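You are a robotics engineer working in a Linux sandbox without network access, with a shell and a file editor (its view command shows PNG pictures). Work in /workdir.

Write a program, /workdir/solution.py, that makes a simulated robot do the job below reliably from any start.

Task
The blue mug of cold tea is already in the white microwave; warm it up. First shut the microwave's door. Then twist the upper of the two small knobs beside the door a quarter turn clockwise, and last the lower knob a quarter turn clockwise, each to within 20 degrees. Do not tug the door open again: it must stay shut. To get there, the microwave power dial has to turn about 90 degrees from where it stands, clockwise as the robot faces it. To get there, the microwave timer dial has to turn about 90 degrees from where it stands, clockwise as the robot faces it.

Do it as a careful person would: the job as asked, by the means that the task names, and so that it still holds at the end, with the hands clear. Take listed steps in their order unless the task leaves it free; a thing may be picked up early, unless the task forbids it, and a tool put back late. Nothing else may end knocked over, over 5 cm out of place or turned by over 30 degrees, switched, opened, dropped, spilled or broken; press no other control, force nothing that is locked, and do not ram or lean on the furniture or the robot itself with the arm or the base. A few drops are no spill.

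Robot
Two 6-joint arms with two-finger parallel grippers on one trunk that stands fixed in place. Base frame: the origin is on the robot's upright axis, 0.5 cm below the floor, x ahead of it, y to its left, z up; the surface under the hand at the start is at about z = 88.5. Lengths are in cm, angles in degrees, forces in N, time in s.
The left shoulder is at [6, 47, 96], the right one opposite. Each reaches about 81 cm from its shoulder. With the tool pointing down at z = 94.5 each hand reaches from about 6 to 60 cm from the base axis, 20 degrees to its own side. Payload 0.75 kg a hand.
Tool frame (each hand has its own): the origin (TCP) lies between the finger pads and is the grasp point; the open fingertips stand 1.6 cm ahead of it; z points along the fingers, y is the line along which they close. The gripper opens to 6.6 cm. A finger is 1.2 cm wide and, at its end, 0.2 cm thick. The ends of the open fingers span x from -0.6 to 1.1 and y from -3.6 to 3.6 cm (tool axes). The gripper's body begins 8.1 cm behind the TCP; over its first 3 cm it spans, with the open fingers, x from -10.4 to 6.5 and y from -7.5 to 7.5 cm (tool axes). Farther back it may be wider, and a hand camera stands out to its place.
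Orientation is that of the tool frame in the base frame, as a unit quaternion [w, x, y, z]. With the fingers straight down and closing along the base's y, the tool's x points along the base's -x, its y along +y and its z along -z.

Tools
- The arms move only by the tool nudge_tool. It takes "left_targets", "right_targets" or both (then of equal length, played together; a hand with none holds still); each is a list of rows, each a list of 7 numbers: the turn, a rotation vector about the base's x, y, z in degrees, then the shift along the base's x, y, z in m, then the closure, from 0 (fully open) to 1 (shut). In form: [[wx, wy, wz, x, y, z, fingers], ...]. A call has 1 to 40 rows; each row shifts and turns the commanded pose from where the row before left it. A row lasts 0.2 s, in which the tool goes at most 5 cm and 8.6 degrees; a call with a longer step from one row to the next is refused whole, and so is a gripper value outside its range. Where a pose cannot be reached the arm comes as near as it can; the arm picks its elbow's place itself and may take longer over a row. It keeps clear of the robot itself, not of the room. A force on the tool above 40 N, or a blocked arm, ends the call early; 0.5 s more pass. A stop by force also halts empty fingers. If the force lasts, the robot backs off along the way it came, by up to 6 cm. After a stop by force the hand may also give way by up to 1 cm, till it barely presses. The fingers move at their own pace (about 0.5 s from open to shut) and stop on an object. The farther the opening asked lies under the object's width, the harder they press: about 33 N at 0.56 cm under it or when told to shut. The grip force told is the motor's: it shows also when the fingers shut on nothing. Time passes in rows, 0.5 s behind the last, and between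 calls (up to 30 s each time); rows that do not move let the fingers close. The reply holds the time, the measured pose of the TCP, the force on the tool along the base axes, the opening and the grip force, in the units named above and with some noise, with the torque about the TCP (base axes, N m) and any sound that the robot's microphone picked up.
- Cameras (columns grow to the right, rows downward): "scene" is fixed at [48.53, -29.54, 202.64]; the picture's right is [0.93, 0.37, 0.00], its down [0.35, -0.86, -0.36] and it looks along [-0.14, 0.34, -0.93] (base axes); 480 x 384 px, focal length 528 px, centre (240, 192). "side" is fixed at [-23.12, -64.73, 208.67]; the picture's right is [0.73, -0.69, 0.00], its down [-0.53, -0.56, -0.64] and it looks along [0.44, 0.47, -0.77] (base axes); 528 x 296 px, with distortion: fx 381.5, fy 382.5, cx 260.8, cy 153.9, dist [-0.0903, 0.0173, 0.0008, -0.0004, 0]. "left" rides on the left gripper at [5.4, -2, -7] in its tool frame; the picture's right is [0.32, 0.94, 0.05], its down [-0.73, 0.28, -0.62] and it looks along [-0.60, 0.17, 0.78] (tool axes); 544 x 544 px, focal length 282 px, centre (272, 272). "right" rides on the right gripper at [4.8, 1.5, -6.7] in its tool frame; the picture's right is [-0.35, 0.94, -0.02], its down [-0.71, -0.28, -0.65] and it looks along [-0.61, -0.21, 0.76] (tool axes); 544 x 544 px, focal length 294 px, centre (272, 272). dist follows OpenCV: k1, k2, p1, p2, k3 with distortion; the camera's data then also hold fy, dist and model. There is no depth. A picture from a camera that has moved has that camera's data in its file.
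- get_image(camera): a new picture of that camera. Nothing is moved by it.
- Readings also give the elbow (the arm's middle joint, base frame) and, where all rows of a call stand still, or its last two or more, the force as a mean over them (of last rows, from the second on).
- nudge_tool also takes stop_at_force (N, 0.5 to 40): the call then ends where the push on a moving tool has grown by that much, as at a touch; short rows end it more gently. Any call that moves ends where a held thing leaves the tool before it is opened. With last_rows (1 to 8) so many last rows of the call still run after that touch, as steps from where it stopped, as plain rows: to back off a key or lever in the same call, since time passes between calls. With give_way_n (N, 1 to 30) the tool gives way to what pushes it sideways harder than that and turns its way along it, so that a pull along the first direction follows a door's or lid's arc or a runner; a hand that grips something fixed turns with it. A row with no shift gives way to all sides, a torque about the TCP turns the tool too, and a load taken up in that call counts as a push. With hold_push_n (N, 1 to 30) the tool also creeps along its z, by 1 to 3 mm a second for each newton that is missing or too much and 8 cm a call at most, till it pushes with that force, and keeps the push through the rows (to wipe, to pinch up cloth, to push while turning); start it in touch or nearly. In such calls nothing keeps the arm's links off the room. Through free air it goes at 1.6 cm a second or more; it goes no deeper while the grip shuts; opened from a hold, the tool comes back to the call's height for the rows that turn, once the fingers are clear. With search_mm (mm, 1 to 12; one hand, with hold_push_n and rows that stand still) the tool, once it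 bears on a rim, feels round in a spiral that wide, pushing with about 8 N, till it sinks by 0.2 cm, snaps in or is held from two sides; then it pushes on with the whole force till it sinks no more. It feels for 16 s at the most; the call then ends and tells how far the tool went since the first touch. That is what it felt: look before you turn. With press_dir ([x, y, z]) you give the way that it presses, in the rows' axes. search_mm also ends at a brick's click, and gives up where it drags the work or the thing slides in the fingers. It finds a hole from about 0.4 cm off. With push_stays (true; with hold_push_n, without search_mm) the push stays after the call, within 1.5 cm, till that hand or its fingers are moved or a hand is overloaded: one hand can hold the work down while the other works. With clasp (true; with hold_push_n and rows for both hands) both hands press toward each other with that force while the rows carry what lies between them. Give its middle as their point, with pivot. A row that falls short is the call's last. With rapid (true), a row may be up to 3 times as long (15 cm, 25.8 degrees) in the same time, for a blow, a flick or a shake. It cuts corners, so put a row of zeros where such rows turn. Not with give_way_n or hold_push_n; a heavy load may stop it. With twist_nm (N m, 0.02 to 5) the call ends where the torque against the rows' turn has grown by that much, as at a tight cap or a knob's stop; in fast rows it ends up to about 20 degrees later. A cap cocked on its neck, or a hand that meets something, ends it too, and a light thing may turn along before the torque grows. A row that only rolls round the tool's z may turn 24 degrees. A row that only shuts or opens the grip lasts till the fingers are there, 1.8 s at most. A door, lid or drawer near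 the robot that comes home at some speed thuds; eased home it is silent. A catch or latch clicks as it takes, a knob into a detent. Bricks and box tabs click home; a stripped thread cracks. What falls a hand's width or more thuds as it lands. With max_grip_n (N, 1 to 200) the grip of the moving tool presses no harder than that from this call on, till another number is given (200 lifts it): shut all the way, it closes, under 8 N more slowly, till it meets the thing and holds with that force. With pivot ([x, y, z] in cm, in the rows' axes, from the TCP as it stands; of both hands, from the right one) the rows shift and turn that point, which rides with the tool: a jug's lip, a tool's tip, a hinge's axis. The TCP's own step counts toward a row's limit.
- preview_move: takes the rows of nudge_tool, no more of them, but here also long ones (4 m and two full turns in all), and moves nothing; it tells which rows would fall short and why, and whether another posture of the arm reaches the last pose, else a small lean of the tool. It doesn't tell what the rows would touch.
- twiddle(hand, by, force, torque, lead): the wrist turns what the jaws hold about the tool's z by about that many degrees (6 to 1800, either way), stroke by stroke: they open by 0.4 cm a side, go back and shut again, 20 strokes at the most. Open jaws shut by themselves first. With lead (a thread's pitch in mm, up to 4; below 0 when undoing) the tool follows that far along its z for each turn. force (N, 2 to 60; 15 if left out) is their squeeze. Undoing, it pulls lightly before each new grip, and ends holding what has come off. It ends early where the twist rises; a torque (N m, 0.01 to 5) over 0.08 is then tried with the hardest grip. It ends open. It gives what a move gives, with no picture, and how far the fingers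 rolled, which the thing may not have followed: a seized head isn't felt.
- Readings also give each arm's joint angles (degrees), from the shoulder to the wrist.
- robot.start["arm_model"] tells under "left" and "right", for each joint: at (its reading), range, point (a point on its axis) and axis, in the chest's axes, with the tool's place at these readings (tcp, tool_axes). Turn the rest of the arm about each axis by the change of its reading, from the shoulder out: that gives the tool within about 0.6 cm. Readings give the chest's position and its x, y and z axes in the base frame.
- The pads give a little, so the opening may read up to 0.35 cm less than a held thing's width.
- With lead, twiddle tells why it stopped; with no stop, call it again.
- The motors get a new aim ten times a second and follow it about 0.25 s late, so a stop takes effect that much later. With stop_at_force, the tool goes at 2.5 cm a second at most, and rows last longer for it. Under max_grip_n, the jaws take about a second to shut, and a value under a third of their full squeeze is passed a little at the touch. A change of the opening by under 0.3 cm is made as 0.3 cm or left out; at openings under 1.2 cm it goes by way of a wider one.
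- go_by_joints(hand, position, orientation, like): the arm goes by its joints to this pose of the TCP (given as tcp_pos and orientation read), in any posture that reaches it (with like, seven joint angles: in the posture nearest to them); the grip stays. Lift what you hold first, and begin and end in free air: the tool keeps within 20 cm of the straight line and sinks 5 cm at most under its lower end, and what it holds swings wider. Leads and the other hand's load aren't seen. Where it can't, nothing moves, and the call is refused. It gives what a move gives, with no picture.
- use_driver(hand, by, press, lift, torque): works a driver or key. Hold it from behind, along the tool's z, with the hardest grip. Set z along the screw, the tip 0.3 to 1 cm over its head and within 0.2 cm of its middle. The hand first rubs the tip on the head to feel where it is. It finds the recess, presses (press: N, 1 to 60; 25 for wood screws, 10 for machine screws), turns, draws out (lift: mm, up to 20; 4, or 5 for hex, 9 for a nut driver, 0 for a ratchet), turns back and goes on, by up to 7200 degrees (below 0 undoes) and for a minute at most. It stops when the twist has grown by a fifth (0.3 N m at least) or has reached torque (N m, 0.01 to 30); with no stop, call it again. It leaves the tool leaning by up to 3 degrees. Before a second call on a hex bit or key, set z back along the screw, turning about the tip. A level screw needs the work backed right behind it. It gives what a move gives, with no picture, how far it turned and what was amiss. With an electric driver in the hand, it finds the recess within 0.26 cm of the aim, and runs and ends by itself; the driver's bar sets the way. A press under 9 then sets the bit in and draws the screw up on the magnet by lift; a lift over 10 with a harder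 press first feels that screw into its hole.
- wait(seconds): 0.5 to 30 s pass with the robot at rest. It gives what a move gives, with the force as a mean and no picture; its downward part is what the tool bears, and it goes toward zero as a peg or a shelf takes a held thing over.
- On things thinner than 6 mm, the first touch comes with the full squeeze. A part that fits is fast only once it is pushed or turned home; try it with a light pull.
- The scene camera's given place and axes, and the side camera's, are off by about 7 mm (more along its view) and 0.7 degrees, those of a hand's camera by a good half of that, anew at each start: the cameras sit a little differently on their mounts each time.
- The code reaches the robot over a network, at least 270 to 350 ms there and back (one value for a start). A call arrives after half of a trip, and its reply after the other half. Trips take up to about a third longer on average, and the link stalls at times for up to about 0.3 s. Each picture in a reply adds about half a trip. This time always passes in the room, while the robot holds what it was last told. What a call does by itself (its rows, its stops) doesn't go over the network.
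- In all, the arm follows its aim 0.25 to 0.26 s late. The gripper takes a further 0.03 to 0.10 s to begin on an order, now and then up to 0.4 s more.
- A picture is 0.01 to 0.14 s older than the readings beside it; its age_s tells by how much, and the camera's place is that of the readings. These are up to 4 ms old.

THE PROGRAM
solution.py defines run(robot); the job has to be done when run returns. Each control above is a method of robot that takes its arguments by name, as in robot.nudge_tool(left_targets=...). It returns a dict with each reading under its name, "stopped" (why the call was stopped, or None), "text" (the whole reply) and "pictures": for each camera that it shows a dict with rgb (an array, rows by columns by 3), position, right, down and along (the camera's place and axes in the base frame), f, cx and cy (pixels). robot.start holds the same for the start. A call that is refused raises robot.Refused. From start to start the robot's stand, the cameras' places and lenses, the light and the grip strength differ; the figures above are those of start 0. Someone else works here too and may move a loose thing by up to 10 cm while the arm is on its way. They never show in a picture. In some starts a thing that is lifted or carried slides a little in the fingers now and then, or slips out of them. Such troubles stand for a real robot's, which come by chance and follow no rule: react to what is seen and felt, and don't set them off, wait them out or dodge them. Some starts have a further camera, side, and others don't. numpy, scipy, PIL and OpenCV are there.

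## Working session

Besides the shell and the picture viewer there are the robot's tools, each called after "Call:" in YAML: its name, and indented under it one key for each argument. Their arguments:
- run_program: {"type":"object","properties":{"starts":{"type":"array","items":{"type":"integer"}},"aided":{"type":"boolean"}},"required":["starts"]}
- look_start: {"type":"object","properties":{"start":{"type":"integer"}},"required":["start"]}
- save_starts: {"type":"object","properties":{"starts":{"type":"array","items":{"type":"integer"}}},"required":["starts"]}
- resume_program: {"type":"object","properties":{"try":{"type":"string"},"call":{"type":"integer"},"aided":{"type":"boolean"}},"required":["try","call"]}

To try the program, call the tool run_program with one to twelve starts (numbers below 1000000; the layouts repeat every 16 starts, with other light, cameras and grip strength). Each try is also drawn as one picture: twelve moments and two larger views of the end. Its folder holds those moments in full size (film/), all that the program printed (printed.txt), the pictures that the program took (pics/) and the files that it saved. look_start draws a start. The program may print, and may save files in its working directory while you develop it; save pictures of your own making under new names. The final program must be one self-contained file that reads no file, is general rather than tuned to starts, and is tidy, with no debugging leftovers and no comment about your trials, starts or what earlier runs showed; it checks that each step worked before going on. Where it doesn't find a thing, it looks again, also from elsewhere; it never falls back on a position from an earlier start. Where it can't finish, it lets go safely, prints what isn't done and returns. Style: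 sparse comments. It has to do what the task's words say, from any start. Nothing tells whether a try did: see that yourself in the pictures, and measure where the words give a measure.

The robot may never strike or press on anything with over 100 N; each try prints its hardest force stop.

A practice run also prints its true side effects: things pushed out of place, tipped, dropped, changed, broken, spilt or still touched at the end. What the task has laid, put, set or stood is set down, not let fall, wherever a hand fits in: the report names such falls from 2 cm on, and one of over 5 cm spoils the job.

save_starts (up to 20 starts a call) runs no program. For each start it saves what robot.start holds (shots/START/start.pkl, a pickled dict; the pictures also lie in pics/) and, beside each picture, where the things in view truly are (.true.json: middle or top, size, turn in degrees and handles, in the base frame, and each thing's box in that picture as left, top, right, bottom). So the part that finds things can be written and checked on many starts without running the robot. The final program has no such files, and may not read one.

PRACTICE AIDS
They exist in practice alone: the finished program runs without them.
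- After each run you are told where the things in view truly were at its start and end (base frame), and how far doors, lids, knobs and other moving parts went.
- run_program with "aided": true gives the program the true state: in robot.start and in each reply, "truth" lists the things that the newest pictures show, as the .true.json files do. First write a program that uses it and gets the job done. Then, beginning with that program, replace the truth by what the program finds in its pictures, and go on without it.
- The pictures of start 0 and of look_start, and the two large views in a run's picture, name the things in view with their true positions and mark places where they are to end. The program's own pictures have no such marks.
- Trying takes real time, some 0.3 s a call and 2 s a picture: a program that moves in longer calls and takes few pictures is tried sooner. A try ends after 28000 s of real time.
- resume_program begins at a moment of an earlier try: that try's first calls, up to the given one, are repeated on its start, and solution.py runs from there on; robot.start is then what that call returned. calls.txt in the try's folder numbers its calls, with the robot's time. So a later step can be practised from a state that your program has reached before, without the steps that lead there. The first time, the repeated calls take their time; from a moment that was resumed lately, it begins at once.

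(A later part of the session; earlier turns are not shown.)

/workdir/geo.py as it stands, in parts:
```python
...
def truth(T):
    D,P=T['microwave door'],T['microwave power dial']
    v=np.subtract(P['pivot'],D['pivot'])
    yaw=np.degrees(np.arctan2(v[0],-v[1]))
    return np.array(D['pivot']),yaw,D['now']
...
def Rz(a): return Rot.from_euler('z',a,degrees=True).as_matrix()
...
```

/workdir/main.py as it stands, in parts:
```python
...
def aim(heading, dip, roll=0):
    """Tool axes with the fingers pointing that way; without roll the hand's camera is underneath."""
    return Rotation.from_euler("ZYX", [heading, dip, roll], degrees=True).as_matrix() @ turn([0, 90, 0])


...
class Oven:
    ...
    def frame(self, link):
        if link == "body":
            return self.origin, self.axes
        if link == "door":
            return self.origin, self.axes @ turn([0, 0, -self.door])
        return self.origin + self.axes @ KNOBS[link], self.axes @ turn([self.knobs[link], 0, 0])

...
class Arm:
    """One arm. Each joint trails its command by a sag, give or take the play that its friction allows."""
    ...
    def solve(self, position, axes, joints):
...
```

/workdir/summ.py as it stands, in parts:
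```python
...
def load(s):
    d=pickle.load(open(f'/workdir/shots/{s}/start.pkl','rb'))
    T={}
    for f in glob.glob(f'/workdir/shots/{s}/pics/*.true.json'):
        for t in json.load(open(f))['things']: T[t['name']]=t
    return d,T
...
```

```bash
cd /workdir && ls && cat main.py
```

```text
ba.py
devlog.py
explore_base.py
fba.py
fit_hand.pkl
fit_scene.pkl
geo.py
kin.py
main.py
mk.sh
pics
runs
shots
solution.py
start0
summ.py
t_hand.py
t_reach.py
t_scene.py
tools.py
vis.py
"""Shuts the microwave's door, then gives each of its two knobs a quarter turn. Units: cm, degrees, N."""
from dataclasses import dataclass, replace
from itertools import product

import cv2
import numpy as np
from scipy.spatial.transform import Rotation

# The microwave's shape. Origin on the hinge, x into the oven, y to the left, z up.
BOTTOM, TOP = -11.95, 13.25
BODY = ((3.1, 35.4), (-45.58, 0.2), (BOTTOM, TOP))
PANEL = ((0.0, 3.1), (-45.58, -34.64), (BOTTOM, TOP))
DOOR = ((0.0, 2.8), (-34.31, 0.0), (BOTTOM, TOP))
WINDOW = ((-28.86, -4.35), (-7.25, 9.15))
HANDLE = ((-4.7, 0.0), (-32.7, -30.7), (-8.8, 10.0))
KNOBS = ((0.0, -40.15, 5.95), (0.0, -40.15, -3.75))
DISC_FOOT_RADIUS, DISC_RADIUS, DISC_HEIGHT = 1.96, 1.8, 2.28
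FIN = ((-3.28, -DISC_HEIGHT), (-0.46, 0.46), (-1.8, 1.8))
FEET = -14.3

# The +y finger, shut, in tool axes: its outline from the hand's camera, and its bulk.
FINGER_LINES = (((-0.25, 0.04, 1.29), (-1.79, 0.46, -3.0)),
                ((0.0, 0.0, 1.64), (0.72, 0.0, 1.64)),
                ((0.89, 0.34, 1.42), (1.48, 1.6, -1.5)))
FINGER_BULK = ((-0.12, 0, 1.64), (0.85, 0, 1.64), (0.85, 0.25, 1.64), (-2.9, 0.7, -6), (2, 0.7, -6),
               (-2.9, 4, -6), (2, 4, -6), (1.9, 4, -3.5))
TIP = np.array([0.35, 0, 1.6])

SURFACE_Z = 88.5
PUSH_SPOT = np.array([0, -27.0, 11.0])
GRIP_SPOT = np.array([-1.0, 0, 0])


class Trouble(Exception):
    pass


def turn(vector):
    return Rotation.from_rotvec(vector, degrees=True).as_matrix()


def turn_between(start, end):
    return Rotation.from_matrix(end @ start.T).as_rotvec(degrees=True)


def aim(heading, dip, roll=0):
    """Tool axes with the fingers pointing that way; without roll the hand's camera is underneath."""
    return Rotation.from_euler("ZYX", [heading, dip, roll], degrees=True).as_matrix() @ turn([0, 90, 0])


def grid(*ranges):
    return np.array(list(product(*ranges)), float)


# ---------------------------------------------------------------- the model

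@dataclass
class Oven:
    origin: np.ndarray
    axes: np.ndarray
    door: float = 0.0
    knobs: tuple = (0.0, 0.0)

    def frame(self, link):
        if link == "body":
            return self.origin, self.axes
        if link == "door":
            return self.origin, self.axes @ turn([0, 0, -self.door])
        return self.origin + self.axes @ KNOBS[link], self.axes @ turn([self.knobs[link], 0, 0])

    def changed(self, delta, about):
        """delta: shift (3), turn round the point `about` (3), door, knobs (2)."""
        rot = turn(delta[3:6])
        return Oven(about + rot @ (self.origin - about) + delta[:3], rot @ self.axes,
                    self.door + delta[6], tuple(np.add(self.knobs, delta[7:])))

    def edges(self, parts):
        placed = []
        for link, samples in (EDGES[part] for part in parts):
            origin, axes = self.frame(link)
            placed.append(samples @ axes.T + origin)
        return np.concatenate(placed)

    def hides(self, points, eye):
        hidden = np.zeros(len(points), bool)
        for link, solid in SOLIDS:
            origin, axes = self.frame(link)
            hidden |= blocks(solid, (points - origin) @ axes, (eye - origin) @ axes)
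        return hidden


def line(a, b, spacing):
    """Edge samples: pairs of a point and a near neighbour along the edge."""
    a, b = np.array(a, float), np.array(b, float)
    length = np.linalg.norm(b - a)
    count = max(2, round(length / spacing))
    points = a + np.outer((np.arange(count) + 0.5) / count, b - a)
    return np.stack([points, points + 0.02 * (b - a) / length], 1)


def box_edges(box, spacing):
    corners = sorted(set(product(*box)))
    return np.concatenate([line(a, b, spacing) for a, b in product(corners, corners)
                           if a < b and np.count_nonzero(np.subtract(a, b)) == 1])


def circle(x, radius, count=36):
    angle = np.linspace(0, 2 * np.pi, count, endpoint=False)[:, None] + [0, 0.01]
    return np.stack([np.full_like(angle, x), radius * np.cos(angle), radius * np.sin(angle)], -1)


def box_solid(box):
    low, high = np.transpose(box)
    return np.vstack([np.eye(3), -np.eye(3)]), np.r_[high, -low]


def disc_solid():
    sides = circle(0, 1)[:, 0]
    return np.vstack([sides, [1, 0, 0], [-1, 0, 0]]), np.r_[[DISC_RADIUS] * len(sides), 0, DISC_HEIGHT]


def blocks(solid, points, eye):
    """Whether a convex solid (normals . p <= limits) lies between each point and the eye."""
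    normals, limits = solid
    slope = (eye - points) @ normals.T + 1e-9
    crossing = (limits - 0.03 - points @ normals.T) / slope
    enters = np.where(slope < 0, crossing, 0).max(1).clip(0)
    return enters < np.where(slope > 0, crossing, 1).min(1)


DISC_EDGES = np.concatenate([circle(0, DISC_FOOT_RADIUS), circle(-DISC_HEIGHT, DISC_RADIUS)])
EDGES = {
    "body": ("body", box_edges(BODY, 1.5)),
    "panel": ("body", box_edges(PANEL, 0.7)),
    "door": ("door", box_edges(DOOR, 1.0)),
    "window": ("door", np.concatenate([box_edges(((x, x), *WINDOW), 1.0) for x in DOOR[0]])),
    **{("disc", k): (k, DISC_EDGES) for k in (0, 1)},
    **{("fin", k): (k, box_edges(FIN, 0.3)) for k in (0, 1)},
}
SOLIDS = [("body", box_solid(BODY)), ("body", box_solid(PANEL)), ("door", box_solid(DOOR)),
          ("door", box_solid(HANDLE)), *product((0, 1), (disc_solid(), box_solid(FIN)))]
CASE = ["body", "panel", ("disc", 0), ("disc", 1)]
LEAF = ["door", "window"]
FINS = [("fin", 0), ("fin", 1)]


# ---------------------------------------------------------------- seeing

class View:
    BINS = 16

    def __init__(self, picture, faint=0.012):
        self.picture, self.faint = picture, faint
        self.eye = np.array(picture["position"], float)
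        self.axes = np.array([picture["right"], picture["down"], picture["along"]], float)
        image = cv2.GaussianBlur(np.asarray(picture["rgb"], np.float32), (0, 0), 0.8)
        level = cv2.GaussianBlur(image, (0, 0), 5) + 0.5 * image.mean()
        self.gx, self.gy = (cv2.Scharr(image, -1, dx, 1 - dx) / (32 * level) for dx in (1, 0))
        self.free = np.zeros(image.shape[:2], bool)
        self.free[3:-3, 3:-3] = True
        self.maps = None

    def project(self, points):
        pic = self.picture
        local = (points - self.eye) @ self.axes.T
        depth = np.maximum(local[..., 2], 0.1)
        x, y = local[..., 0] / depth, local[..., 1] / depth
        if pic.get("dist") is not None:
            k1, k2, p1, p2, k3 = pic["dist"]
            x, y = x.clip(-1.3, 1.3), y.clip(-1.0, 1.0)
            r = x * x + y * y
            gain = 1 + r * (k1 + r * (k2 + r * k3))
            x, y = (x * gain + 2 * p1 * x * y + p2 * (r + 2 * x * x),
                    y * gain + p1 * (r + 2 * y * y) + 2 * p2 * x * y)
        return np.stack([pic["cx"] + pic["f"] * x, pic["cy"] + pic.get("fy", pic["f"]) * y], -1) - 0.5

    def cells(self, pixels):
        rows, columns = self.free.shape
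        index = np.rint(pixels).astype(int)
        return index[..., 1].clip(0, rows - 1), index[..., 0].clip(0, columns - 1)

    def cover(self, points):
        """Leaves out what lies behind the hull of these points."""
        mask = np.zeros(self.free.shape, np.uint8)
        cv2.fillConvexPoly(mask, cv2.convexHull(self.project(points).astype(np.int32)), 1)
        self.free &= cv2.dilate(mask, np.ones((9, 9))) == 0

    def outline(self, samples):
        """Pixel and unit normal of each edge sample."""
        pixels = self.project(samples)
        along = pixels[:, 1] - pixels[:, 0]
        along /= np.linalg.norm(along, axis=1, keepdims=True) + 1e-12
        return pixels[:, 0], along[:, ::-1] * [1, -1]

    def strength(self, across, along):
        across, along = (across ** 2).mean(-1), (along ** 2).mean(-1)
        return across / (across + 5 * along + self.faint ** 2)

    def nearness(self, samples, shifts):
        """For each shift, the summed evidence that the samples lie near edges of their direction."""
        if self.maps is None:
            self.maps = np.array([self.edge_map(np.pi * k / self.BINS) for k in range(self.BINS)])
        normals = self.outline(samples + shifts.mean(0))[1]
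        bins = np.rint(np.arctan2(normals[:, 1], normals[:, 0]) / np.pi * self.BINS).astype(int) % self.BINS
        return self.maps[(bins, *self.cells(self.project(samples[:, 0] + shifts[:, None])))].sum(1)

    def edge_map(self, angle):
        c, s = float(np.cos(angle)), float(np.sin(angle))
        v, u = np.mgrid[-7:8, -7:8]
        kernel = np.exp(-((u * c + v * s) / 0.7) ** 2 - ((v * c - u * s) / 5) ** 2)
        gx, gy = (cv2.filter2D(g, -1, kernel / kernel.sum()) for g in (self.gx, self.gy))
        found = self.strength(gx * c + gy * s, gy * c - gx * s)
        return (cv2.GaussianBlur(cv2.dilate(found, np.ones((3, 3))), (0, 0), 1.5) - 0.2) * self.free

    def match(self, pixels, normals, reach):
        """Offset along each normal to the likeliest edge within reach, and its strength."""
        steps = np.arange(-reach - 0.5, reach + 0.6, 0.5)
        at = (pixels[:, None] + steps[:, None] * normals[:, None]).astype(np.float32)
        gx, gy = (cv2.remap(g, at[..., 0], at[..., 1], cv2.INTER_CUBIC) for g in (self.gx, self.gy))
        nx, ny = normals.T[:, :, None, None]
        across = gx * nx + gy * ny
        size = np.linalg.norm(across, axis=-1)
        before, middle, after = size[:, :-2], size[:, 1:-1], size[:, 2:]
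        strength = self.strength(across, gy * nx - gx * ny)[:, 1:-1] * (middle > before) * (middle >= after)
        offset = steps[1:-1] + 0.25 * (before - after) / np.minimum(before + after - 2 * middle, -1e-9)
        best = np.arange(len(pixels)), np.argmax(strength * middle ** 0.3 / (1 + (steps[1:-1] / reach) ** 2), 1)
        return np.where(strength[best] > 0, offset[best], 0), strength[best]

    def sees(self, oven, samples):
        return self.free[self.cells(self.project(samples[:, 0]))] & ~oven.hides(samples[:, 0], self.eye)

    def support(self, oven, parts, reach=1.5):
        """The edge strength found at each sample of these parts that is in sight."""
        samples = oven.edges(parts)
        samples = samples[self.sees(oven, samples)]
        return self.match(*self.outline(samples), reach)[1] if len(samples) else np.zeros(1)


def fit_edges(view, place, usable, spread, reaches):
    """The parameters, expected within `spread` of zero, for which place() lies on the picture's edges."""
    spread = np.array(spread, float)
    free = np.flatnonzero(spread)
    delta = np.zeros(len(spread))
    for reach in reaches:
        keep = usable(delta)
        if keep.sum() < 8:
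            break
        pixels, normals = view.outline(place(delta)[keep])
        offset, strength = view.match(pixels, normals, reach)
        slopes = np.stack([((view.project(place(delta + 0.01 * step)[keep, 0]) - pixels) * normals).sum(1) / 0.01
                           for step in np.eye(len(delta))[free]], 1)
        prior = np.diag(4 / spread[free] ** 2)
        move = np.zeros(len(free))
        for scale in (1, 0.6, 0.4, 0.3, 0.3):
            weighted = slopes.T * strength / (1 + ((offset - slopes @ move) / (scale * reach)) ** 2)
            move = np.linalg.solve(weighted @ slopes + prior, weighted @ offset - prior @ delta[free])
        delta[free] += move
    return delta


def refine(view, oven, parts, spread, about, reaches=(5, 4, 3, 2, 2)):
    def usable(delta):
        trial = oven.changed(delta, about)
        return view.sees(trial, trial.edges(parts))

    delta = fit_edges(view, lambda d: oven.changed(d, about).edges(parts), usable, spread, reaches)
    return oven.changed(delta, about)


def best_shift(view, oven, parts, shifts):
    samples = oven.edges(parts)
    scores = view.nearness(samples[~oven.hides(samples[:, 0], view.eye)], shifts)
    return scores.max(), replace(oven, origin=oven.origin + shifts[scores.argmax()])


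def leading(scored, count=1, apart=0.0):
    chosen = []
    for _, oven in sorted(scored, key=lambda pair: -pair[0]):
        if all(np.linalg.norm(oven.origin - other.origin) > apart for other in chosen):
            chosen.append(oven)
        if len(chosen) == count:
            break
    return chosen


def evidence(view, oven, parts):
    return (view.support(oven, parts) - 0.25).sum()


def shows(view, oven, parts, least):
    support = view.support(oven, parts)
    return support.mean() > 0.5 and support.sum() > least


def find_oven(view, tilt=0):
    """Searches the work surface ahead; tilt is how far the camera's axes may be off."""
    block = grid(range(-5, 5), range(-5, 5), np.arange(-tilt / 2, tilt / 2 + 0.1))
    cases = [best_shift(view, Oven(origin, turn([0, 0, yaw]), 90), CASE, block)
             for origin in grid(range(45, 80, 10), range(15, 60, 10), [SURFACE_Z - FEET])
             for yaw in range(-20, 21, 2)]
    near = grid([-1, 0, 1], [-1, 0, 1], [0])
    fits = []
    for case in leading(cases, 10, 2.5):
        oven, = leading([best_shift(view, replace(case, door=angle), CASE + LEAF, near) for angle in range(0, 105, 2)])
        oven = refine(view, oven, CASE + LEAF, [5, 5, 1, tilt, tilt, 5, 5, 0, 0], oven.origin)
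        fits.append((evidence(view, oven, CASE + LEAF), oven))
    return leading(fits)[0]


def track(view, oven, parts, about, slack):
    """The microwave as this camera sees it, given where it should be to within `slack`."""
    sideways, few = np.linspace(-slack, slack, 21), np.linspace(-slack, slack, 5)
    shifts = np.array_split(grid(sideways, sideways, 0.6 * few) @ view.axes, 7)
    rolled = [oven.changed(np.r_[0, 0, 0, roll * view.axes[2], 0, 0, 0], about) for roll in 1.2 * few]
    starts = leading([best_shift(view, trial, parts, some) for trial in rolled for some in shifts], 5, slack / 8)
    fits = [refine(view, start, parts, [slack] * 6 + [0] * 3, about, (6, 5, 4, 3, 3, 2, 2)) for start in starts]
    return leading([(evidence(view, fit, parts), fit) for fit in fits])[0]


def with_knob(oven, k, angle):
    return replace(oven, knobs=tuple(angle if i == k else old for i, old in enumerate(oven.knobs)))


def fin_angle(sightings, k, expected):
    """The angle of a knob's fin, within a quarter turn of the expected one; None where it isn't clear."""
    angles = expected + np.arange(-90, 90, 2.0)
    scores = np.array([sum(evidence(view, with_knob(oven, k, angle), [FINS[k]]) for view, oven in sightings)
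                       for angle in angles])
    near = np.abs((angles - angles[scores.argmax()] + 90) % 180 - 90) < 15
    if scores.max() < max(scores[~near].max(), 0) + 3 * len(sightings):
        return None
    return angles[scores.argmax()]


def both_fingers(points, opening):
    points = np.add(points, [0, opening / 2, 0])
    return np.concatenate([points, points * [1, -1, 1]])


def carried(picture, rot, shift):
    """The picture with its camera turned and then shifted."""
    axes = {name: rot @ picture[name] for name in ("right", "down", "along")}
    return {**picture, **axes, "position": rot @ picture["position"] + shift}


def mount_error(picture, opening):
    """Shift and turn by which the fingers appear displaced to a camera given in tool axes, or None."""
    view = View(picture, faint=0.04)
    samples = both_fingers(np.concatenate([line(a, b, 0.15) for a, b in FINGER_LINES]), opening)
    shifts = grid(*[np.linspace(-1.4, 1.4, 29)] * 3)
    shift = shifts[np.argmax(view.nearness(samples, shifts) - 3 * (shifts ** 2).sum(1))]

    def place(delta):
        return samples @ turn(delta[3:]).T + shift + delta[:3]

    delta = fit_edges(view, place, lambda _: np.ones(len(samples), bool), [1, 1, 1, 0.6, 0.6, 0.6], (4, 3, 2, 2))
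    strength = view.match(*view.outline(place(delta)), 1.0)[1]
    return (shift + delta[:3], turn(delta[3:])) if strength.reshape(2, -1).mean(1).min() > 0.55 else None


# ---------------------------------------------------------------- moving

class Arm:
    """One arm. Each joint trails its command by a sag, give or take the play that its friction allows."""
    JOINTS = [0, 1, 3, 4, 5, 6]

    def __init__(self, robot, hand):
        self.robot, self.hand = robot, hand
        model = robot.start["arm_model"][hand]
        self.home, self.limits, self.points, self.spins = (
            np.array(model[key], float)[self.JOINTS] for key in ("at", "range", "point", "axis"))
        self.points += robot.start["chest position"]
        self.home_pose = np.add(model["tcp"], robot.start["chest position"]), np.transpose(model["tool_axes"])
        self.read(robot.start)
        self.command = self.joints
        self.closure = 0.0
        self.sag, self.play = np.zeros(6), np.zeros(6)
        self.mount = None

    def read(self, reply):
        self.position = np.array(reply[f"{self.hand}_tcp_pos"], float)
        self.axes = Rotation.from_quat(np.roll(reply[f"{self.hand}_orientation"], -1)).as_matrix()
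        self.tip = self.position + self.axes @ TIP
        self.opening = reply[f"{self.hand}_opening"]
        self.joints = self.solve(self.position, self.axes, np.array(reply[f"{self.hand}_joint angles"])[self.JOINTS])
        self.clicked = "click" in str(reply.get("heard"))

    def forward(self, joints):
        """The TCP, the tool's axes and their slopes by the joints."""
        rot, shift, lines = np.eye(3), np.zeros(3), []
        for point, spin, angle in zip(self.points, self.spins, joints - self.home):
            lines.append((rot @ point + shift, rot @ spin))
            rot = rot @ turn(spin * angle)
            shift = lines[-1][0] - rot @ point
        tcp = rot @ self.home_pose[0] + shift
        slopes = [np.r_[np.radians(np.cross(spin, tcp - point)), spin] for point, spin in lines]
        return tcp, rot @ self.home_pose[1], np.transpose(slopes)

    def solve(self, position, axes, joints):
        for _ in range(60):
            tcp, now, slopes = self.forward(joints)
            error = np.r_[position - tcp, turn_between(now, axes)]
            if np.abs(error).max() < 0.005:
                return joints
            step = np.linalg.solve(slopes.T @ slopes + 1e-5 * np.eye(6), slopes.T @ error)
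            joints = joints + step * min(1, 15 / np.abs(step).max())
        raise Trouble(f"a pose is out of the {self.hand} arm's reach")

    def send(self, commands, **options):
        """Plays one row for each of these joint commands."""
        if np.any(commands < self.limits[:, 0]) or np.any(commands > self.limits[:, 1]):
            raise Trouble(f"a joint of the {self.hand} arm would meet its end")
        poses = [self.forward(joints)[:2] for joints in (self.command, *commands)]
        rows = [np.r_[turn_between(a[1], b[1]), (b[0] - a[0]) / 100, self.closure].tolist()
                for a, b in zip(poses, poses[1:])]
        for first in range(0, len(rows), 40):
            reply = self.robot.nudge_tool(**{f"{self.hand}_targets": rows[first:first + 40]}, **options)
            self.note(reply, commands[first:first + 40][-1])

    def note(self, reply, command):
        self.read(reply)
        cut_short = reply["stopped"] or next((key for key in reply if "out of reach" in key), None)
        self.command = self.joints if cut_short else command
        if cut_short:
            raise Trouble(cut_short)

    def move(self, *poses, pace=2.5):
        """Takes the fingertips along straight lines through these (place, axes), making up for the joints' lag."""
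        before = joints = self.joints
        tip, axes, lag, commands = self.tip, self.axes, self.command - joints, []
        for goal, goal_axes in poses:
            spin = turn_between(axes, goal_axes)
            count = int(max(np.linalg.norm(goal - tip) / pace, np.linalg.norm(spin) / 5)) + 1
            for part in np.arange(1, count + 1) / count:
                turned = turn(part * spin) @ axes
                step = self.solve(tip + part * (goal - tip) - turned @ TIP, turned, joints) - joints
                wanted = np.clip(lag + 15 * count * step, self.sag - self.play, self.sag + self.play)
                if not commands:
                    commands += [joints + (lag + wanted) / 2, joints + wanted]
                    lag = wanted
                joints, lag = joints + step, lag + np.clip(wanted - lag, -1, 1)
                commands.append(joints + lag)
            tip, axes = goal, goal_axes
        self.send(commands)
        actual = self.command - self.joints
        driven = (np.abs(lag - self.sag) >= self.play - 0.01) & (np.abs(self.joints - before) > 0.2)
        self.sag = np.where(driven, self.sag + actual - lag, np.clip(self.sag, actual - self.play, actual + self.play))

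    def press(self, shift, rows=1):
        position, axes, _ = self.forward(self.command)
        self.send([self.solve(position + shift * row, axes, self.command) for row in range(1, rows + 1)])

    def swing(self, tip, axes, like):
        """Goes there by the joints, through free air."""
        position = tip - axes @ TIP
        joints = self.solve(position, axes, np.array(like, float))
        quaternion = np.roll(Rotation.from_matrix(axes).as_quat(), 1)
        self.note(self.robot.go_by_joints(hand=self.hand, position=position.tolist(), orientation=quaternion.tolist(),
                                          like=np.insert(joints, 2, 0).tolist()), joints)

    def rise(self, height):
        """Lifts a hand that points down, leaning it outward to spare the wrist."""
        outward = self.position - self.points[0]
        lean = np.cross(outward, [0, 0, 30]) / np.hypot(*outward[:2])
        self.move((np.r_[self.tip[:2], height], turn(lean) @ self.axes))

    def feel_play(self):
        lags = []
        for change in (-1, 1):
            self.send([self.command + change * part * np.array([2, 4.5, -3.5, 3, 3, -3]) for part in (0.33, 0.67, 1)])
            lags.append(self.command - self.joints)
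        self.sag, self.play = np.mean(lags, 0), np.abs(lags[0] - lags[1]) / 2

    def grip(self, closure):
        self.closure = closure
        self.send([self.command] * 3)

    def look(self, calibrate=False):
        picture = self.robot.get_image(camera=self.hand)["pictures"][self.hand]
        picture = carried(picture, self.axes.T, -self.axes.T @ self.position)
        if calibrate and self.mount is None:
            self.mount = mount_error(picture, self.opening)
        shift, rot = self.mount or (np.zeros(3), np.eye(3))
        view = View(carried(picture, self.axes @ rot.T, self.position - self.axes @ rot.T @ shift))
        for finger in np.split(both_fingers(FINGER_BULK, self.opening), 2):
            view.cover(finger @ self.axes.T + self.position)
        return view


# ---------------------------------------------------------------- the job

PLAIN_WRIST = (20, -10, 80, 0, 90, 0)
FLIPPED_WRIST = (60, 10, 80, 120, -70, -100)  # leaves the last joint room for a clockwise turn


def door_pose(oven, angle, gap=0.0):
    hinge, axes = replace(oven, door=angle).frame("door")
    return hinge + axes @ (PUSH_SPOT - [gap, 0, 0]), oven.axes @ aim(-25 - 0.42 * angle, 25 + 0.17 * angle)


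def knob_pose(oven, k, gap=0.0, roll=0.0):
    return oven.origin + oven.axes @ (KNOBS[k] + GRIP_SPOT - [gap, 0, 0]), oven.axes @ aim(0, 0, roll)


def upright(seen, oven, about):
    """What a hand's camera saw, turned round the fingertips into the microwave's true axes."""
    return seen.changed(np.r_[0, 0, 0, turn_between(seen.axes, oven.axes), 0, 0, 0], about)


class Job:
    def __init__(self, robot):
        self.robot = robot
        self.left, self.right = Arm(robot, "left"), Arm(robot, "right")
        self.oven = self.seen = None

    def survey(self):
        view = View(self.robot.start["pictures"]["scene"])
        self.oven = find_oven(view)
        self.left.rise(self.oven.origin[2] + TOP + 9)
        self.right.rise(self.oven.origin[2] + TOP + 9)

    def shut_door(self):
        arm, oven = self.left, self.oven
        tip, axes = door_pose(oven, oven.door, 10)
        arm.swing(tip + [0, 0, 11], axes, PLAIN_WRIST)
        arm.closure = 1.0
        arm.feel_play()
        arm.move((tip, axes))
        view = arm.look()
        oven = upright(track(view, oven, CASE + LEAF, arm.tip, 5), oven, arm.tip)
        arm.move(door_pose(oven, oven.door, 3))
        arm.move(*(door_pose(oven, angle) for angle in np.linspace(oven.door, 16, 16)), pace=1.6)
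        arm.move(door_pose(oven, 7), pace=0.7)
        for _ in range(20):
            try:
                arm.press(0.35 * oven.axes[:, 0])
            except Trouble:
                break
            if arm.clicked:
                break
        tip, axes = door_pose(oven, 0)
        arm.move((tip - 14 * axes[:, 2], axes))
        arm.look()
        arm.swing(np.array([32, 42, 126]), aim(-10, 55), PLAIN_WRIST)

    def watch(self, slack, parts=CASE + LEAF + FINS):
        view = self.right.look(calibrate=True)
        self.seen = track(view, self.seen, parts, self.right.tip, slack)
        return view, self.seen

    def face_panel(self):
        arm, oven = self.right, self.oven
        arm.swing(oven.origin + oven.axes @ [-20, KNOBS[0][1], 9], oven.axes @ aim(0, 35), FLIPPED_WRIST)
        self.seen = replace(oven, door=0)
        sighting = self.watch(5, CASE + LEAF)
        self.seen = replace(self.seen, knobs=tuple(fin_angle([sighting], k, 0) or 0 for k in (0, 1)))
        arm.move(knob_pose(self.seen, 0, 11))
        arm.feel_play()

    def turn_knob(self, k):
        arm = self.right
        sightings = []
        arm.move(knob_pose(self.seen, k, 8))
        sightings.append(self.watch(2.5))
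        for gap, tolerance in ((3.5, 0.5), (0, 0.25)):
            for _ in range(4):
                arm.move(knob_pose(self.seen, k, gap), pace=1)
                sightings.append(self.watch(1.2))
                if np.linalg.norm(knob_pose(self.seen, k, gap)[0] - arm.tip) < tolerance:
                    break
        start = fin_angle(sightings, k, 0)
        arm.grip(1.0)
        tip, axes = arm.tip, arm.axes
        arm.move((tip, turn(90 * self.seen.axes[:, 0]) @ axes))
        arm.grip(0.0)
        arm.move((tip, axes))
        self.seen = with_knob(self.seen, k, 90)
        sightings = [self.watch(1.2, CASE + LEAF)]
        arm.move(knob_pose(self.seen, k, 8), pace=1.5)
        sightings.append(self.watch(1.5, CASE + LEAF))
        print(k, start, fin_angle(sightings, k, 90))


def run(robot):
    job = Job(robot)
    job.survey()
    job.shut_door()
    job.face_panel()
    job.turn_knob(0)
    job.turn_knob(1)
```

```bash
cd /workdir && cat devlog.py mk.sh t_reach.py tools.py geo.py summ.py && ls runs
```

```text
import pickle as _pk, traceback as _tb
_LOG,_TXT=[],[]
def _say(*a): _TXT.append(' '.join(str(np.round(x,2)) if isinstance(x,(np.ndarray,float,np.floating)) else str(x) for x in a))
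class _Spy:
    def __init__(s,r): s.r=r;s.start=r.start;s.Refused=r.Refused;_LOG.append(('start',{},r.start))
    def __getattr__(s,n):
        def f(**k):
            r=getattr(s.r,n)(**k);_LOG.append((n,k,r));i=len(_LOG)-1
            tr=[t['now'] for t in r.get('truth',[]) if 'microwave' in t['name']][:3]
            if n=='get_image': _say(i,'pic',k['camera'],tr)
            elif 't' in r:
                h=k.get('hand') or('left' if 'left_targets' in k else 'right')
                _say(i,n[:2],h[0],len(k.get(h+'_targets',[])),r['t'],r[h+'_tcp_pos'],'F',np.rint(r[h+'_wrist_force']).astype(int),'Tx',r[h+'_ft_torque'][0],'o',r[h+'_opening'],r[h+'_gripper_force'],np.rint(np.delete(r[h+'_joint angles'],2)).astype(int),r['stopped'] or '',r.get('heard',''),*[v for a,v in r.items() if 'reach' in a])
            return r
        return f
_run,_move,_track,_play,_mount,_fin=run,Arm.move,track,Arm.feel_play,mount_error,fin_angle
def _m(s,*p,**k):
    _move(s,*p,**k);_say('     err',s.tip-p[-1][0],turn_between(p[-1][1],s.axes).round(1))
def _p(s): _play(s);_say('     sag',s.sag,'play',s.play)
Arm.move,Arm.feel_play=_m,_p
_TR=[]
def track(view,oven,parts,about,slack):
    o=_track(view,oven,parts,about,slack);_TR.append((len(_LOG)-1,view.picture,view.free,vars(oven),vars(o),parts,about,slack))
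    _say('     track tip',o.axes.T@(about-o.origin),'jump',o.axes.T@(about-o.origin)-oven.axes.T@(about-oven.origin),turn_between(oven.axes,o.axes).round(1),'sup',*['%.2f/%d'%(x.mean(),x.sum()) for x in(view.support(o,p) for p in(CASE,LEAF,FINS))]);return o
def mount_error(*a):
    m=_mount(*a);_say('     mount',m and m[0].round(2));return m
def fin_angle(s,k,e):
    a=_fin(s,k,e);_say('     fin',k,len(s),e,a);return a
def run(robot):
    try: _run(_Spy(robot))
    except Exception: print(_tb.format_exc()[-700:])
    finally:
        _pk.dump((_LOG,_TR),open('log.pkl','wb'));open('log.txt','w').write('\n'.join(' '.join(t.split()) for t in _TXT)+'\n')
#!/bin/sh
cd /workdir; if [ "$1" = dev ]; then cat main.py devlog.py $2 > solution.py; else cp main.py solution.py; fi
from tools import *
class R: start=load(0)[0]
L,Rr=V.Arm(R,'left'),V.Arm(R,'right')
cases=[truth(load(s)[1]) for s in range(16)]+[(np.array([x,y,103.]),yaw,100) for x,y,yaw in[(51,27,7),(51,42,7),(66,27,3),(66,42,-7),(62,27,-7)]]
for o,yaw,th in cases:
    ov=V.Oven(o,Rz(yaw),th)
    def run(a,poses,q):
        Q=[]
        for p,A in poses: q=a.solve(p-A@V.TIP,A,np.array(q,float));Q.append(q)
        return np.array(Q)
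    p,A=V.door_pose(ov,th,10)
    try:
        Q=run(L,[(p+[0,0,11],A),(p,A)]+[V.door_pose(ov,a) for a in np.linspace(th,-4,40)],V.PLAIN_WRIST)
        K=run(Rr,[(o+ov.axes@[-20,-40,9],ov.axes@V.aim(0,35))]+[V.knob_pose(ov,k,g,r) for k in(0,1) for g,r in((11,0),(0,0),(0,90),(0,0))],V.FLIPPED_WRIST)
        print(o.round()[:2],round(yaw),th,Q.min(0).astype(int),Q.max(0).astype(int),'|',K.min(0).astype(int),K.max(0).astype(int))
    except V.Trouble as e: print(o,e)
from geo import *
import main as V
def draw(view,oven,parts,k=1,extra=None,flip=False):
    im=cv2.resize(np.ascontiguousarray(view.picture['rgb']),None,fx=k,fy=k,interpolation=cv2.INTER_CUBIC)
    S=oven.edges(parts);S=S[view.sees(oven,S)] if len(S) else S
    if extra is not None: S=np.concatenate([S,extra])
    px,n=view.outline(S);o,w=view.match(px,n,1.5)
    for p,a in zip(px,w):
        cv2.circle(im,tuple(np.rint(((p+.5)*k-.5)*16).astype(int)),14,(0,200,0) if a>.4 else (255,0,0),-1,cv2.LINE_AA,4)
    return im[::-1,::-1] if flip else im
def yawof(o): return np.degrees(np.arctan2(o.axes[1,0],o.axes[0,0]))
import numpy as np,cv2
from summ import *
from scipy.spatial.transform import Rotation as Rot
def truth(T):
    D,P=T['microwave door'],T['microwave power dial']
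    v=np.subtract(P['pivot'],D['pivot'])
    yaw=np.degrees(np.arctan2(v[0],-v[1]))
    return np.array(D['pivot']),yaw,D['now']
def proj(c,P):
    q=(P-c['position'])@np.array([c['right'],c['down'],c['along']]).T
    x,y=q[...,0]/q[...,2],q[...,1]/q[...,2]
    if 'dist' in c:
        k1,k2,p1,p2,k3=c['dist'];r=x*x+y*y;g=1+r*(k1+r*(k2+r*k3))
        x,y=x*g+2*p1*x*y+p2*(r+2*x*x),y*g+p1*(r+2*y*y)+2*p2*x*y
    return np.stack([c['cx']+c['f']*x-.5,c['cy']+c.get('fy',c['f'])*y-.5],-1)
def rect(c,o,a,b,ra,rb,k=16):
    A,B=np.meshgrid(np.arange(ra[0],ra[1],1/k),np.arange(rb[0],rb[1],1/k))
    uv=proj(c,o+A[...,None]*a+B[...,None]*b).astype(np.float32)
    im=cv2.remap(c['rgb'],uv[...,0],uv[...,1],cv2.INTER_CUBIC)
    for x in range(int(np.ceil(ra[0]/5))*5,int(ra[1]),5):
        for y in range(int(np.ceil(rb[0]/5))*5,int(rb[1]),5):
            cv2.drawMarker(im,(int((x-ra[0])*k),int((y-rb[0])*k)),(255,0,0) if x or y else (0,255,0),cv2.MARKER_CROSS,7)
    return im
def Rz(a): return Rot.from_euler('z',a,degrees=True).as_matrix()
def mont(ims,n,name):
    h=max(i.shape[0] for i in ims);w=max(i.shape[1] for i in ims)
    M=np.zeros((-(-len(ims)//n)*h,n*w,3),np.uint8)
    for k,i in enumerate(ims): M[k//n*h:k//n*h+i.shape[0],k%n*w:k%n*w+i.shape[1]]=i
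    cv2.imwrite(f'/workdir/pics/{name}.png',M[...,::-1])
import pickle,json,glob,sys,numpy as np
def load(s):
    d=pickle.load(open(f'/workdir/shots/{s}/start.pkl','rb'))
    T={}
    for f in glob.glob(f'/workdir/shots/{s}/pics/*.true.json'):
        for t in json.load(open(f))['things']: T[t['name']]=t
    return d,T
ids=sorted(int(p.split('/')[-2]) for p in glob.glob('/workdir/shots/*/start.pkl'))
if __name__=='__main__':
  for s in sorted(ids,key=lambda s:(s%16,s)):
    d,T=load(s)
    D,P,Q=T['microwave door'],T['microwave power dial'],T['microwave timer dial']
    v=np.subtract(P['pivot'],D['pivot'])
    print(s,len(d['pictures']),np.round(d['left_tcp_pos']),np.round(d['right_tcp_pos']),np.round(d['pictures']['scene']['position']),D['pivot'],D['now'],P['axis'][1],P['now'],Q['now'],round(np.hypot(*v[:2]),1),round(P['pivot'][2]-Q['pivot'][2],1), [c for c,p in d['pictures'].items() if 'dist' in p])
003_start0
004_start1
004_start6
004_start9
```

```bash
cd /workdir && cat > t_reach2.py <<'E'
from tools import *
class R: start=load(0)[0]
L=V.Arm(R,'left')
print(L.limits.T)
cases=[truth(load(s)[1]) for s in range(16)]
for c in cases: print(c[0],round(c[1],1),c[2])
cases+=[(np.array([x,y,103.]),yaw,100) for x,y,yaw in[(51,27,7),(51,42,7),(66,30,3),(66,42,-7),(62,27,-7)]]
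def test(h0,h1,d0,d1,r,z=11,rel=1):
    out=[];fail=0
    for o,yaw,th in cases:
        ov=V.Oven(o,Rz(yaw),th)
        def pose(a,gap=0):
            hinge,ax=V.replace(ov,door=a).frame('door')
            return hinge+ax@np.array([-gap,-r,z]),V.aim(rel*yaw+h0+h1*a,d0+d1*a)
        p,A=pose(th,10);q=V.PLAIN_WRIST;Q=[]
        try:
            for p,A in [(p+[0,0,11],A),(p,A)]+[pose(a) for a in np.linspace(th,-5,25)]:
                q=L.solve(p-A@V.TIP,A,np.array(q,float));Q.append(q)
            Q=np.array(Q);out.append((int(Q[:,2].min()),int(Q[:,4].min()),int(Q[:,4].max()),int(np.abs(Q[:,3]).max()),int(np.abs(Q[:,5]).max())))
        except V.Trouble: out.append((0,0,0,0,0))
    out=np.array(out);print((h0,h1,d0,d1,r,rel));print(out.T)
np.set_printoptions(linewidth=200)
test(-25,-.42,25,.17,27)
test(-12,-.55,20,.2,26)
test(-25,-.42,10,.32,26,rel=0)
test(-15,-.52,10,.32,26,rel=0)
test(-5,-.62,10,.32,26,rel=0)
test(-20,-.47,18,.24,24,rel=0)
E
python3 t_reach2.py
```

```text
[[-175. -104.    2. -175. -105. -175.]
 [ 175.   70.  178.  175.  126.  175.]]
[ 63.2  30.6 103.2] -2.1 86.7
[ 63.2  36.2 102.3] -0.1 99.0
[ 59.9  36.8 102.1] 0.1 77.9
[ 61.1  27.7 103. ] 1.6 78.8
[ 61.7  31.3 102.5] -3.7 70.9
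[ 65.2  32.9 103.5] -1.7 77.7
[ 51.9  28.6 103.3] 6.6 67.2
[ 55.8  40.9 102.7] 2.9 73.3
[ 61.3  30.1 102.6] -4.9 96.7
[ 64.8  31.2 102.1] -6.0 55.8
[ 62.8  36.  101.8] 1.9 75.1
[ 61.5  34.3 101.9] -0.6 79.1
[ 61.3  29.3 102. ] -4.4 50.0
[ 63.5  31.8 103.4] -5.1 78.0
[ 61.8  35.7 102.1] 1.4 57.1
[ 62.   33.2 103.6] -0.6 96.0
(-25, -0.42, 25, 0.17, 27, 1)
[[ 20  46  60   0  44   0  44  75  44  36  44  50  41  38  48  38  40  82   0   0  29]
 [ 30  27  26   0  28   0  40  26  28  28  27  26  27  29  27  30  41  30   0   0  30]
 [100 114 100   0  85   0  68 106 111  67  88  95  56  97  64 111 108 130   0   0 112]
 [ 50  53  52   0  48   0  43  55  53  42  49  50  23  51  32  53  51  56   0   0  53]
 [ 81  95  82   0  68   0  49  81  93  54  73  79  25  79  41  90  76 108   0   0  92]]
(-12, -0.55, 20, 0.2, 26, 1)
[[ 25  49  62   0  46  21  39  76  46  40  46  51  43  42  49  40  32  82   0   0  33]
 [ 26  23  23   0  24  26  40  26  24  22  23  23  24  24  24  26  41  35   0   0  25]
 [ 97 113  96   0  80  88  65 102 110  59  84  92  49  93  57 109 106 129   0   0 111]
 [ 52  55  56   0  50  52  59  63  54  44  51  53  50  53  52  55  59  67   0   0  54]
 [ 82  95  82   0  68  75  67  80  93  51  74  80  55  79  57  90  77 107   0   0  92]]
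(-25, -0.42, 10, 0.32, 26, 0)
[[ 55  66  78  48  65  54  71  91  64  59  67  70  63  62  70  63  69  79  28  21  55]
 [ 13   7   7  16  12  12  22   6  13  10   7   8  13  12   8  12  23   8  15   2  16]
 [ 97 113  98  80  79  89  60 106 107  56  88  94  44  91  60 110 110 132 105 127 107]
 [ 63  77  94  60  77  56  82 111  77  71  78  84  77  69  81  69  82 115  50  92  69]
 [ 81  94  97  65  79  77  86 113  89  73  80  86  79  78  83  89  85 118  84  94  86]]
(-15, -0.52, 10, 0.32, 26, 0)
[[ 47  63  74  36  58  46  64  88  57  52  62  64  54  54  64  57  61  79   0  21  45]
 [ 18  13  14  21  17  17  28  14  19  15  12  14  18  17  14  18  30  19   0   8  21]
 [ 96 113  97  78  77  87  60 104 107  52  86  92  43  89  56 109 110 132   0 127 107]
 [ 69  79  87  66  77  66  80  95  77  74  79  81  77  73  80  73  79  98   0  86  72]
 [ 80  94  91  69  81  75  84 100  89  78  82  85  81  76  84  89  83 110   0  94  86]]
(-5, -0.62, 10, 0.32, 26, 0)
[[ 28  53  65   0  45  28  51  81  43  37  52  54  39  41  55  45  47  79   0  21  18]
 [ 22  17  19   0  22  21  33  21  23  19  17  19  22  22  18  22  34  26   0  13  24]
 [ 95 113  95   0  74  85  61 103 107  49  84  90  51  88  52 109 110 132   0 127 107]
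 [ 70  77  83   0  76  69  78  88  75  74  77  78  75  73  78  73  77  90   0  83  72]
 [ 79  94  89   0  82  73  83  95  89  80  83  85  82  78  84  88  82 110   0  94  86]]
(-20, -0.47, 18, 0.24, 24, 0)
[[ 48  62  74  40  60  47  67  87  59  53  62  65  57  55  65  58  65  77   0   0  48]
 [ 23  18  17  25  21  22  29  16  22  20  17  18  21  22  18  22  30  17   0   0  24]
 [ 96 112  96  80  79  89  64 103 105  59  87  92  50  90  63 108 107 129   0   0 105]
 [ 50  53  56  46  52  50  60  60  53  47  52  52  53  51  49  52  61  65   0   0  50]
 [ 79  92  83  64  67  75  65  84  87  51  77  80  57  76  53  87  81 108   0   0  85]]
```

```bash
cd /workdir && ls runs/004_start1 runs/003_start0 && cat kin.py && python3 - <<'E'
import pickle,glob
for f in glob.glob('runs/004_start1/*.pkl'):
    d=pickle.load(open(f,'rb'));print(f,type(d),len(d)); 
    x=d[3];print(type(x), x[0] if isinstance(x,tuple) else list(x.keys()))
E
```

```text
runs/003_start0:
calls.txt
film
film.png
log.pkl
pics
printed.txt
solution.py

runs/004_start1:
calls.txt
film
film.png
log.pkl
pics
printed.txt
solution.py
import numpy as np,pickle
from scipy.spatial.transform import Rotation as Rot
from scipy.optimize import least_squares
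AM=pickle.load(open('/workdir/shots/0/start.pkl','rb'))['arm_model']
def fk(hand,q,am=AM):
    m=am[hand];R=np.eye(3);t=np.zeros(3);pts=[]
    for a,p,q0,qi in zip(m['axis'],m['point'],m['at'],q):
        a=np.array(a);p=np.array(p);pts.append(R@p+t+[0,0,96])
        r=Rot.from_rotvec(a*np.radians(qi-q0)).as_matrix()
        t=t+R@(p-r@p);R=R@r
    return R@np.array(m['tcp'])+t+[0,0,96],R@np.array(m['tool_axes']).T,np.array(pts)
def ik(hand,p,R,q0):
    idx=[0,1,3,4,5,6]
    def f(x):
        q=np.zeros(7);q[idx]=x;a,b,_=fk(hand,q)
        return np.r_[a-p,20*Rot.from_matrix(b@R.T).as_rotvec()]
    s=least_squares(f,np.array(q0)[idx]);q=np.zeros(7);q[idx]=s.x
    return q,np.abs(s.fun).max()
def aim(az,dip,roll=0):
    L=np.array([[0,0,1.],[0,1,0],[-1,0,0]])
    return Rot.from_euler('ZYX',[az,dip,roll],degrees=True).as_matrix()@L
def path(hand,q,poses,show=True):
    from scipy.spatial.transform import Slerp
    p0,R0,_=fk(hand,q)
    for p,R in poses:
        sl=Slerp([0,1],Rot.from_matrix([R0,R]));Q=[]
        for t in np.linspace(0,1,16)[1:]:
            q,e=ik(hand,p0+(np.array(p)-p0)*t,sl(t).as_matrix(),q);Q.append(q)
        Q=np.array(Q)
        if show: print(np.round(p,1),np.round(q),round(e,2),'pitch',Q[:,5].min().round(),Q[:,5].max().round(),'elb',fk(hand,q)[2][3].round(),'wr',fk(hand,q)[2][5].round())
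        p0,R0=np.array(p,float),R
    return q
if __name__=='__main__':
    q=AM['right']['at']
    path('right',q,[([36,-25,115],aim(15,50)),([45,-9,109],aim(0,20)),([60,-9,109],aim(0,0)),([60,-9,109],aim(0,0,90)),([60,-9,99],aim(0,0,0)),([60,-9,99],aim(0,0,90))])
    q=AM['left']['at']
    path('left',q,[([36,52,112],aim(-65,45)),([36,41,112],aim(-65,45)),([42,17,112],aim(-45,35)),([60,5,112],aim(-15,30))])
runs/004_start1/log.pkl <class 'list'> 51
<class 'dict'> ['stopped', 'text', 't', 'left_tcp_pos', 'left_orientation', 'left_wrist_force', 'left_ft_torque', 'left_opening', 'left_gripper_force', 'left_joint angles', 'left_elbow', 'right_tcp_pos', 'right_orientation', 'right_wrist_force', 'right_ft_torque', 'right_opening', 'right_gripper_force', 'right_joint angles', 'right_elbow', "left joints allow a turn about the tool's z of", 'chest position', 'chest axes', 'truth', 'pictures', '_cmd']
```

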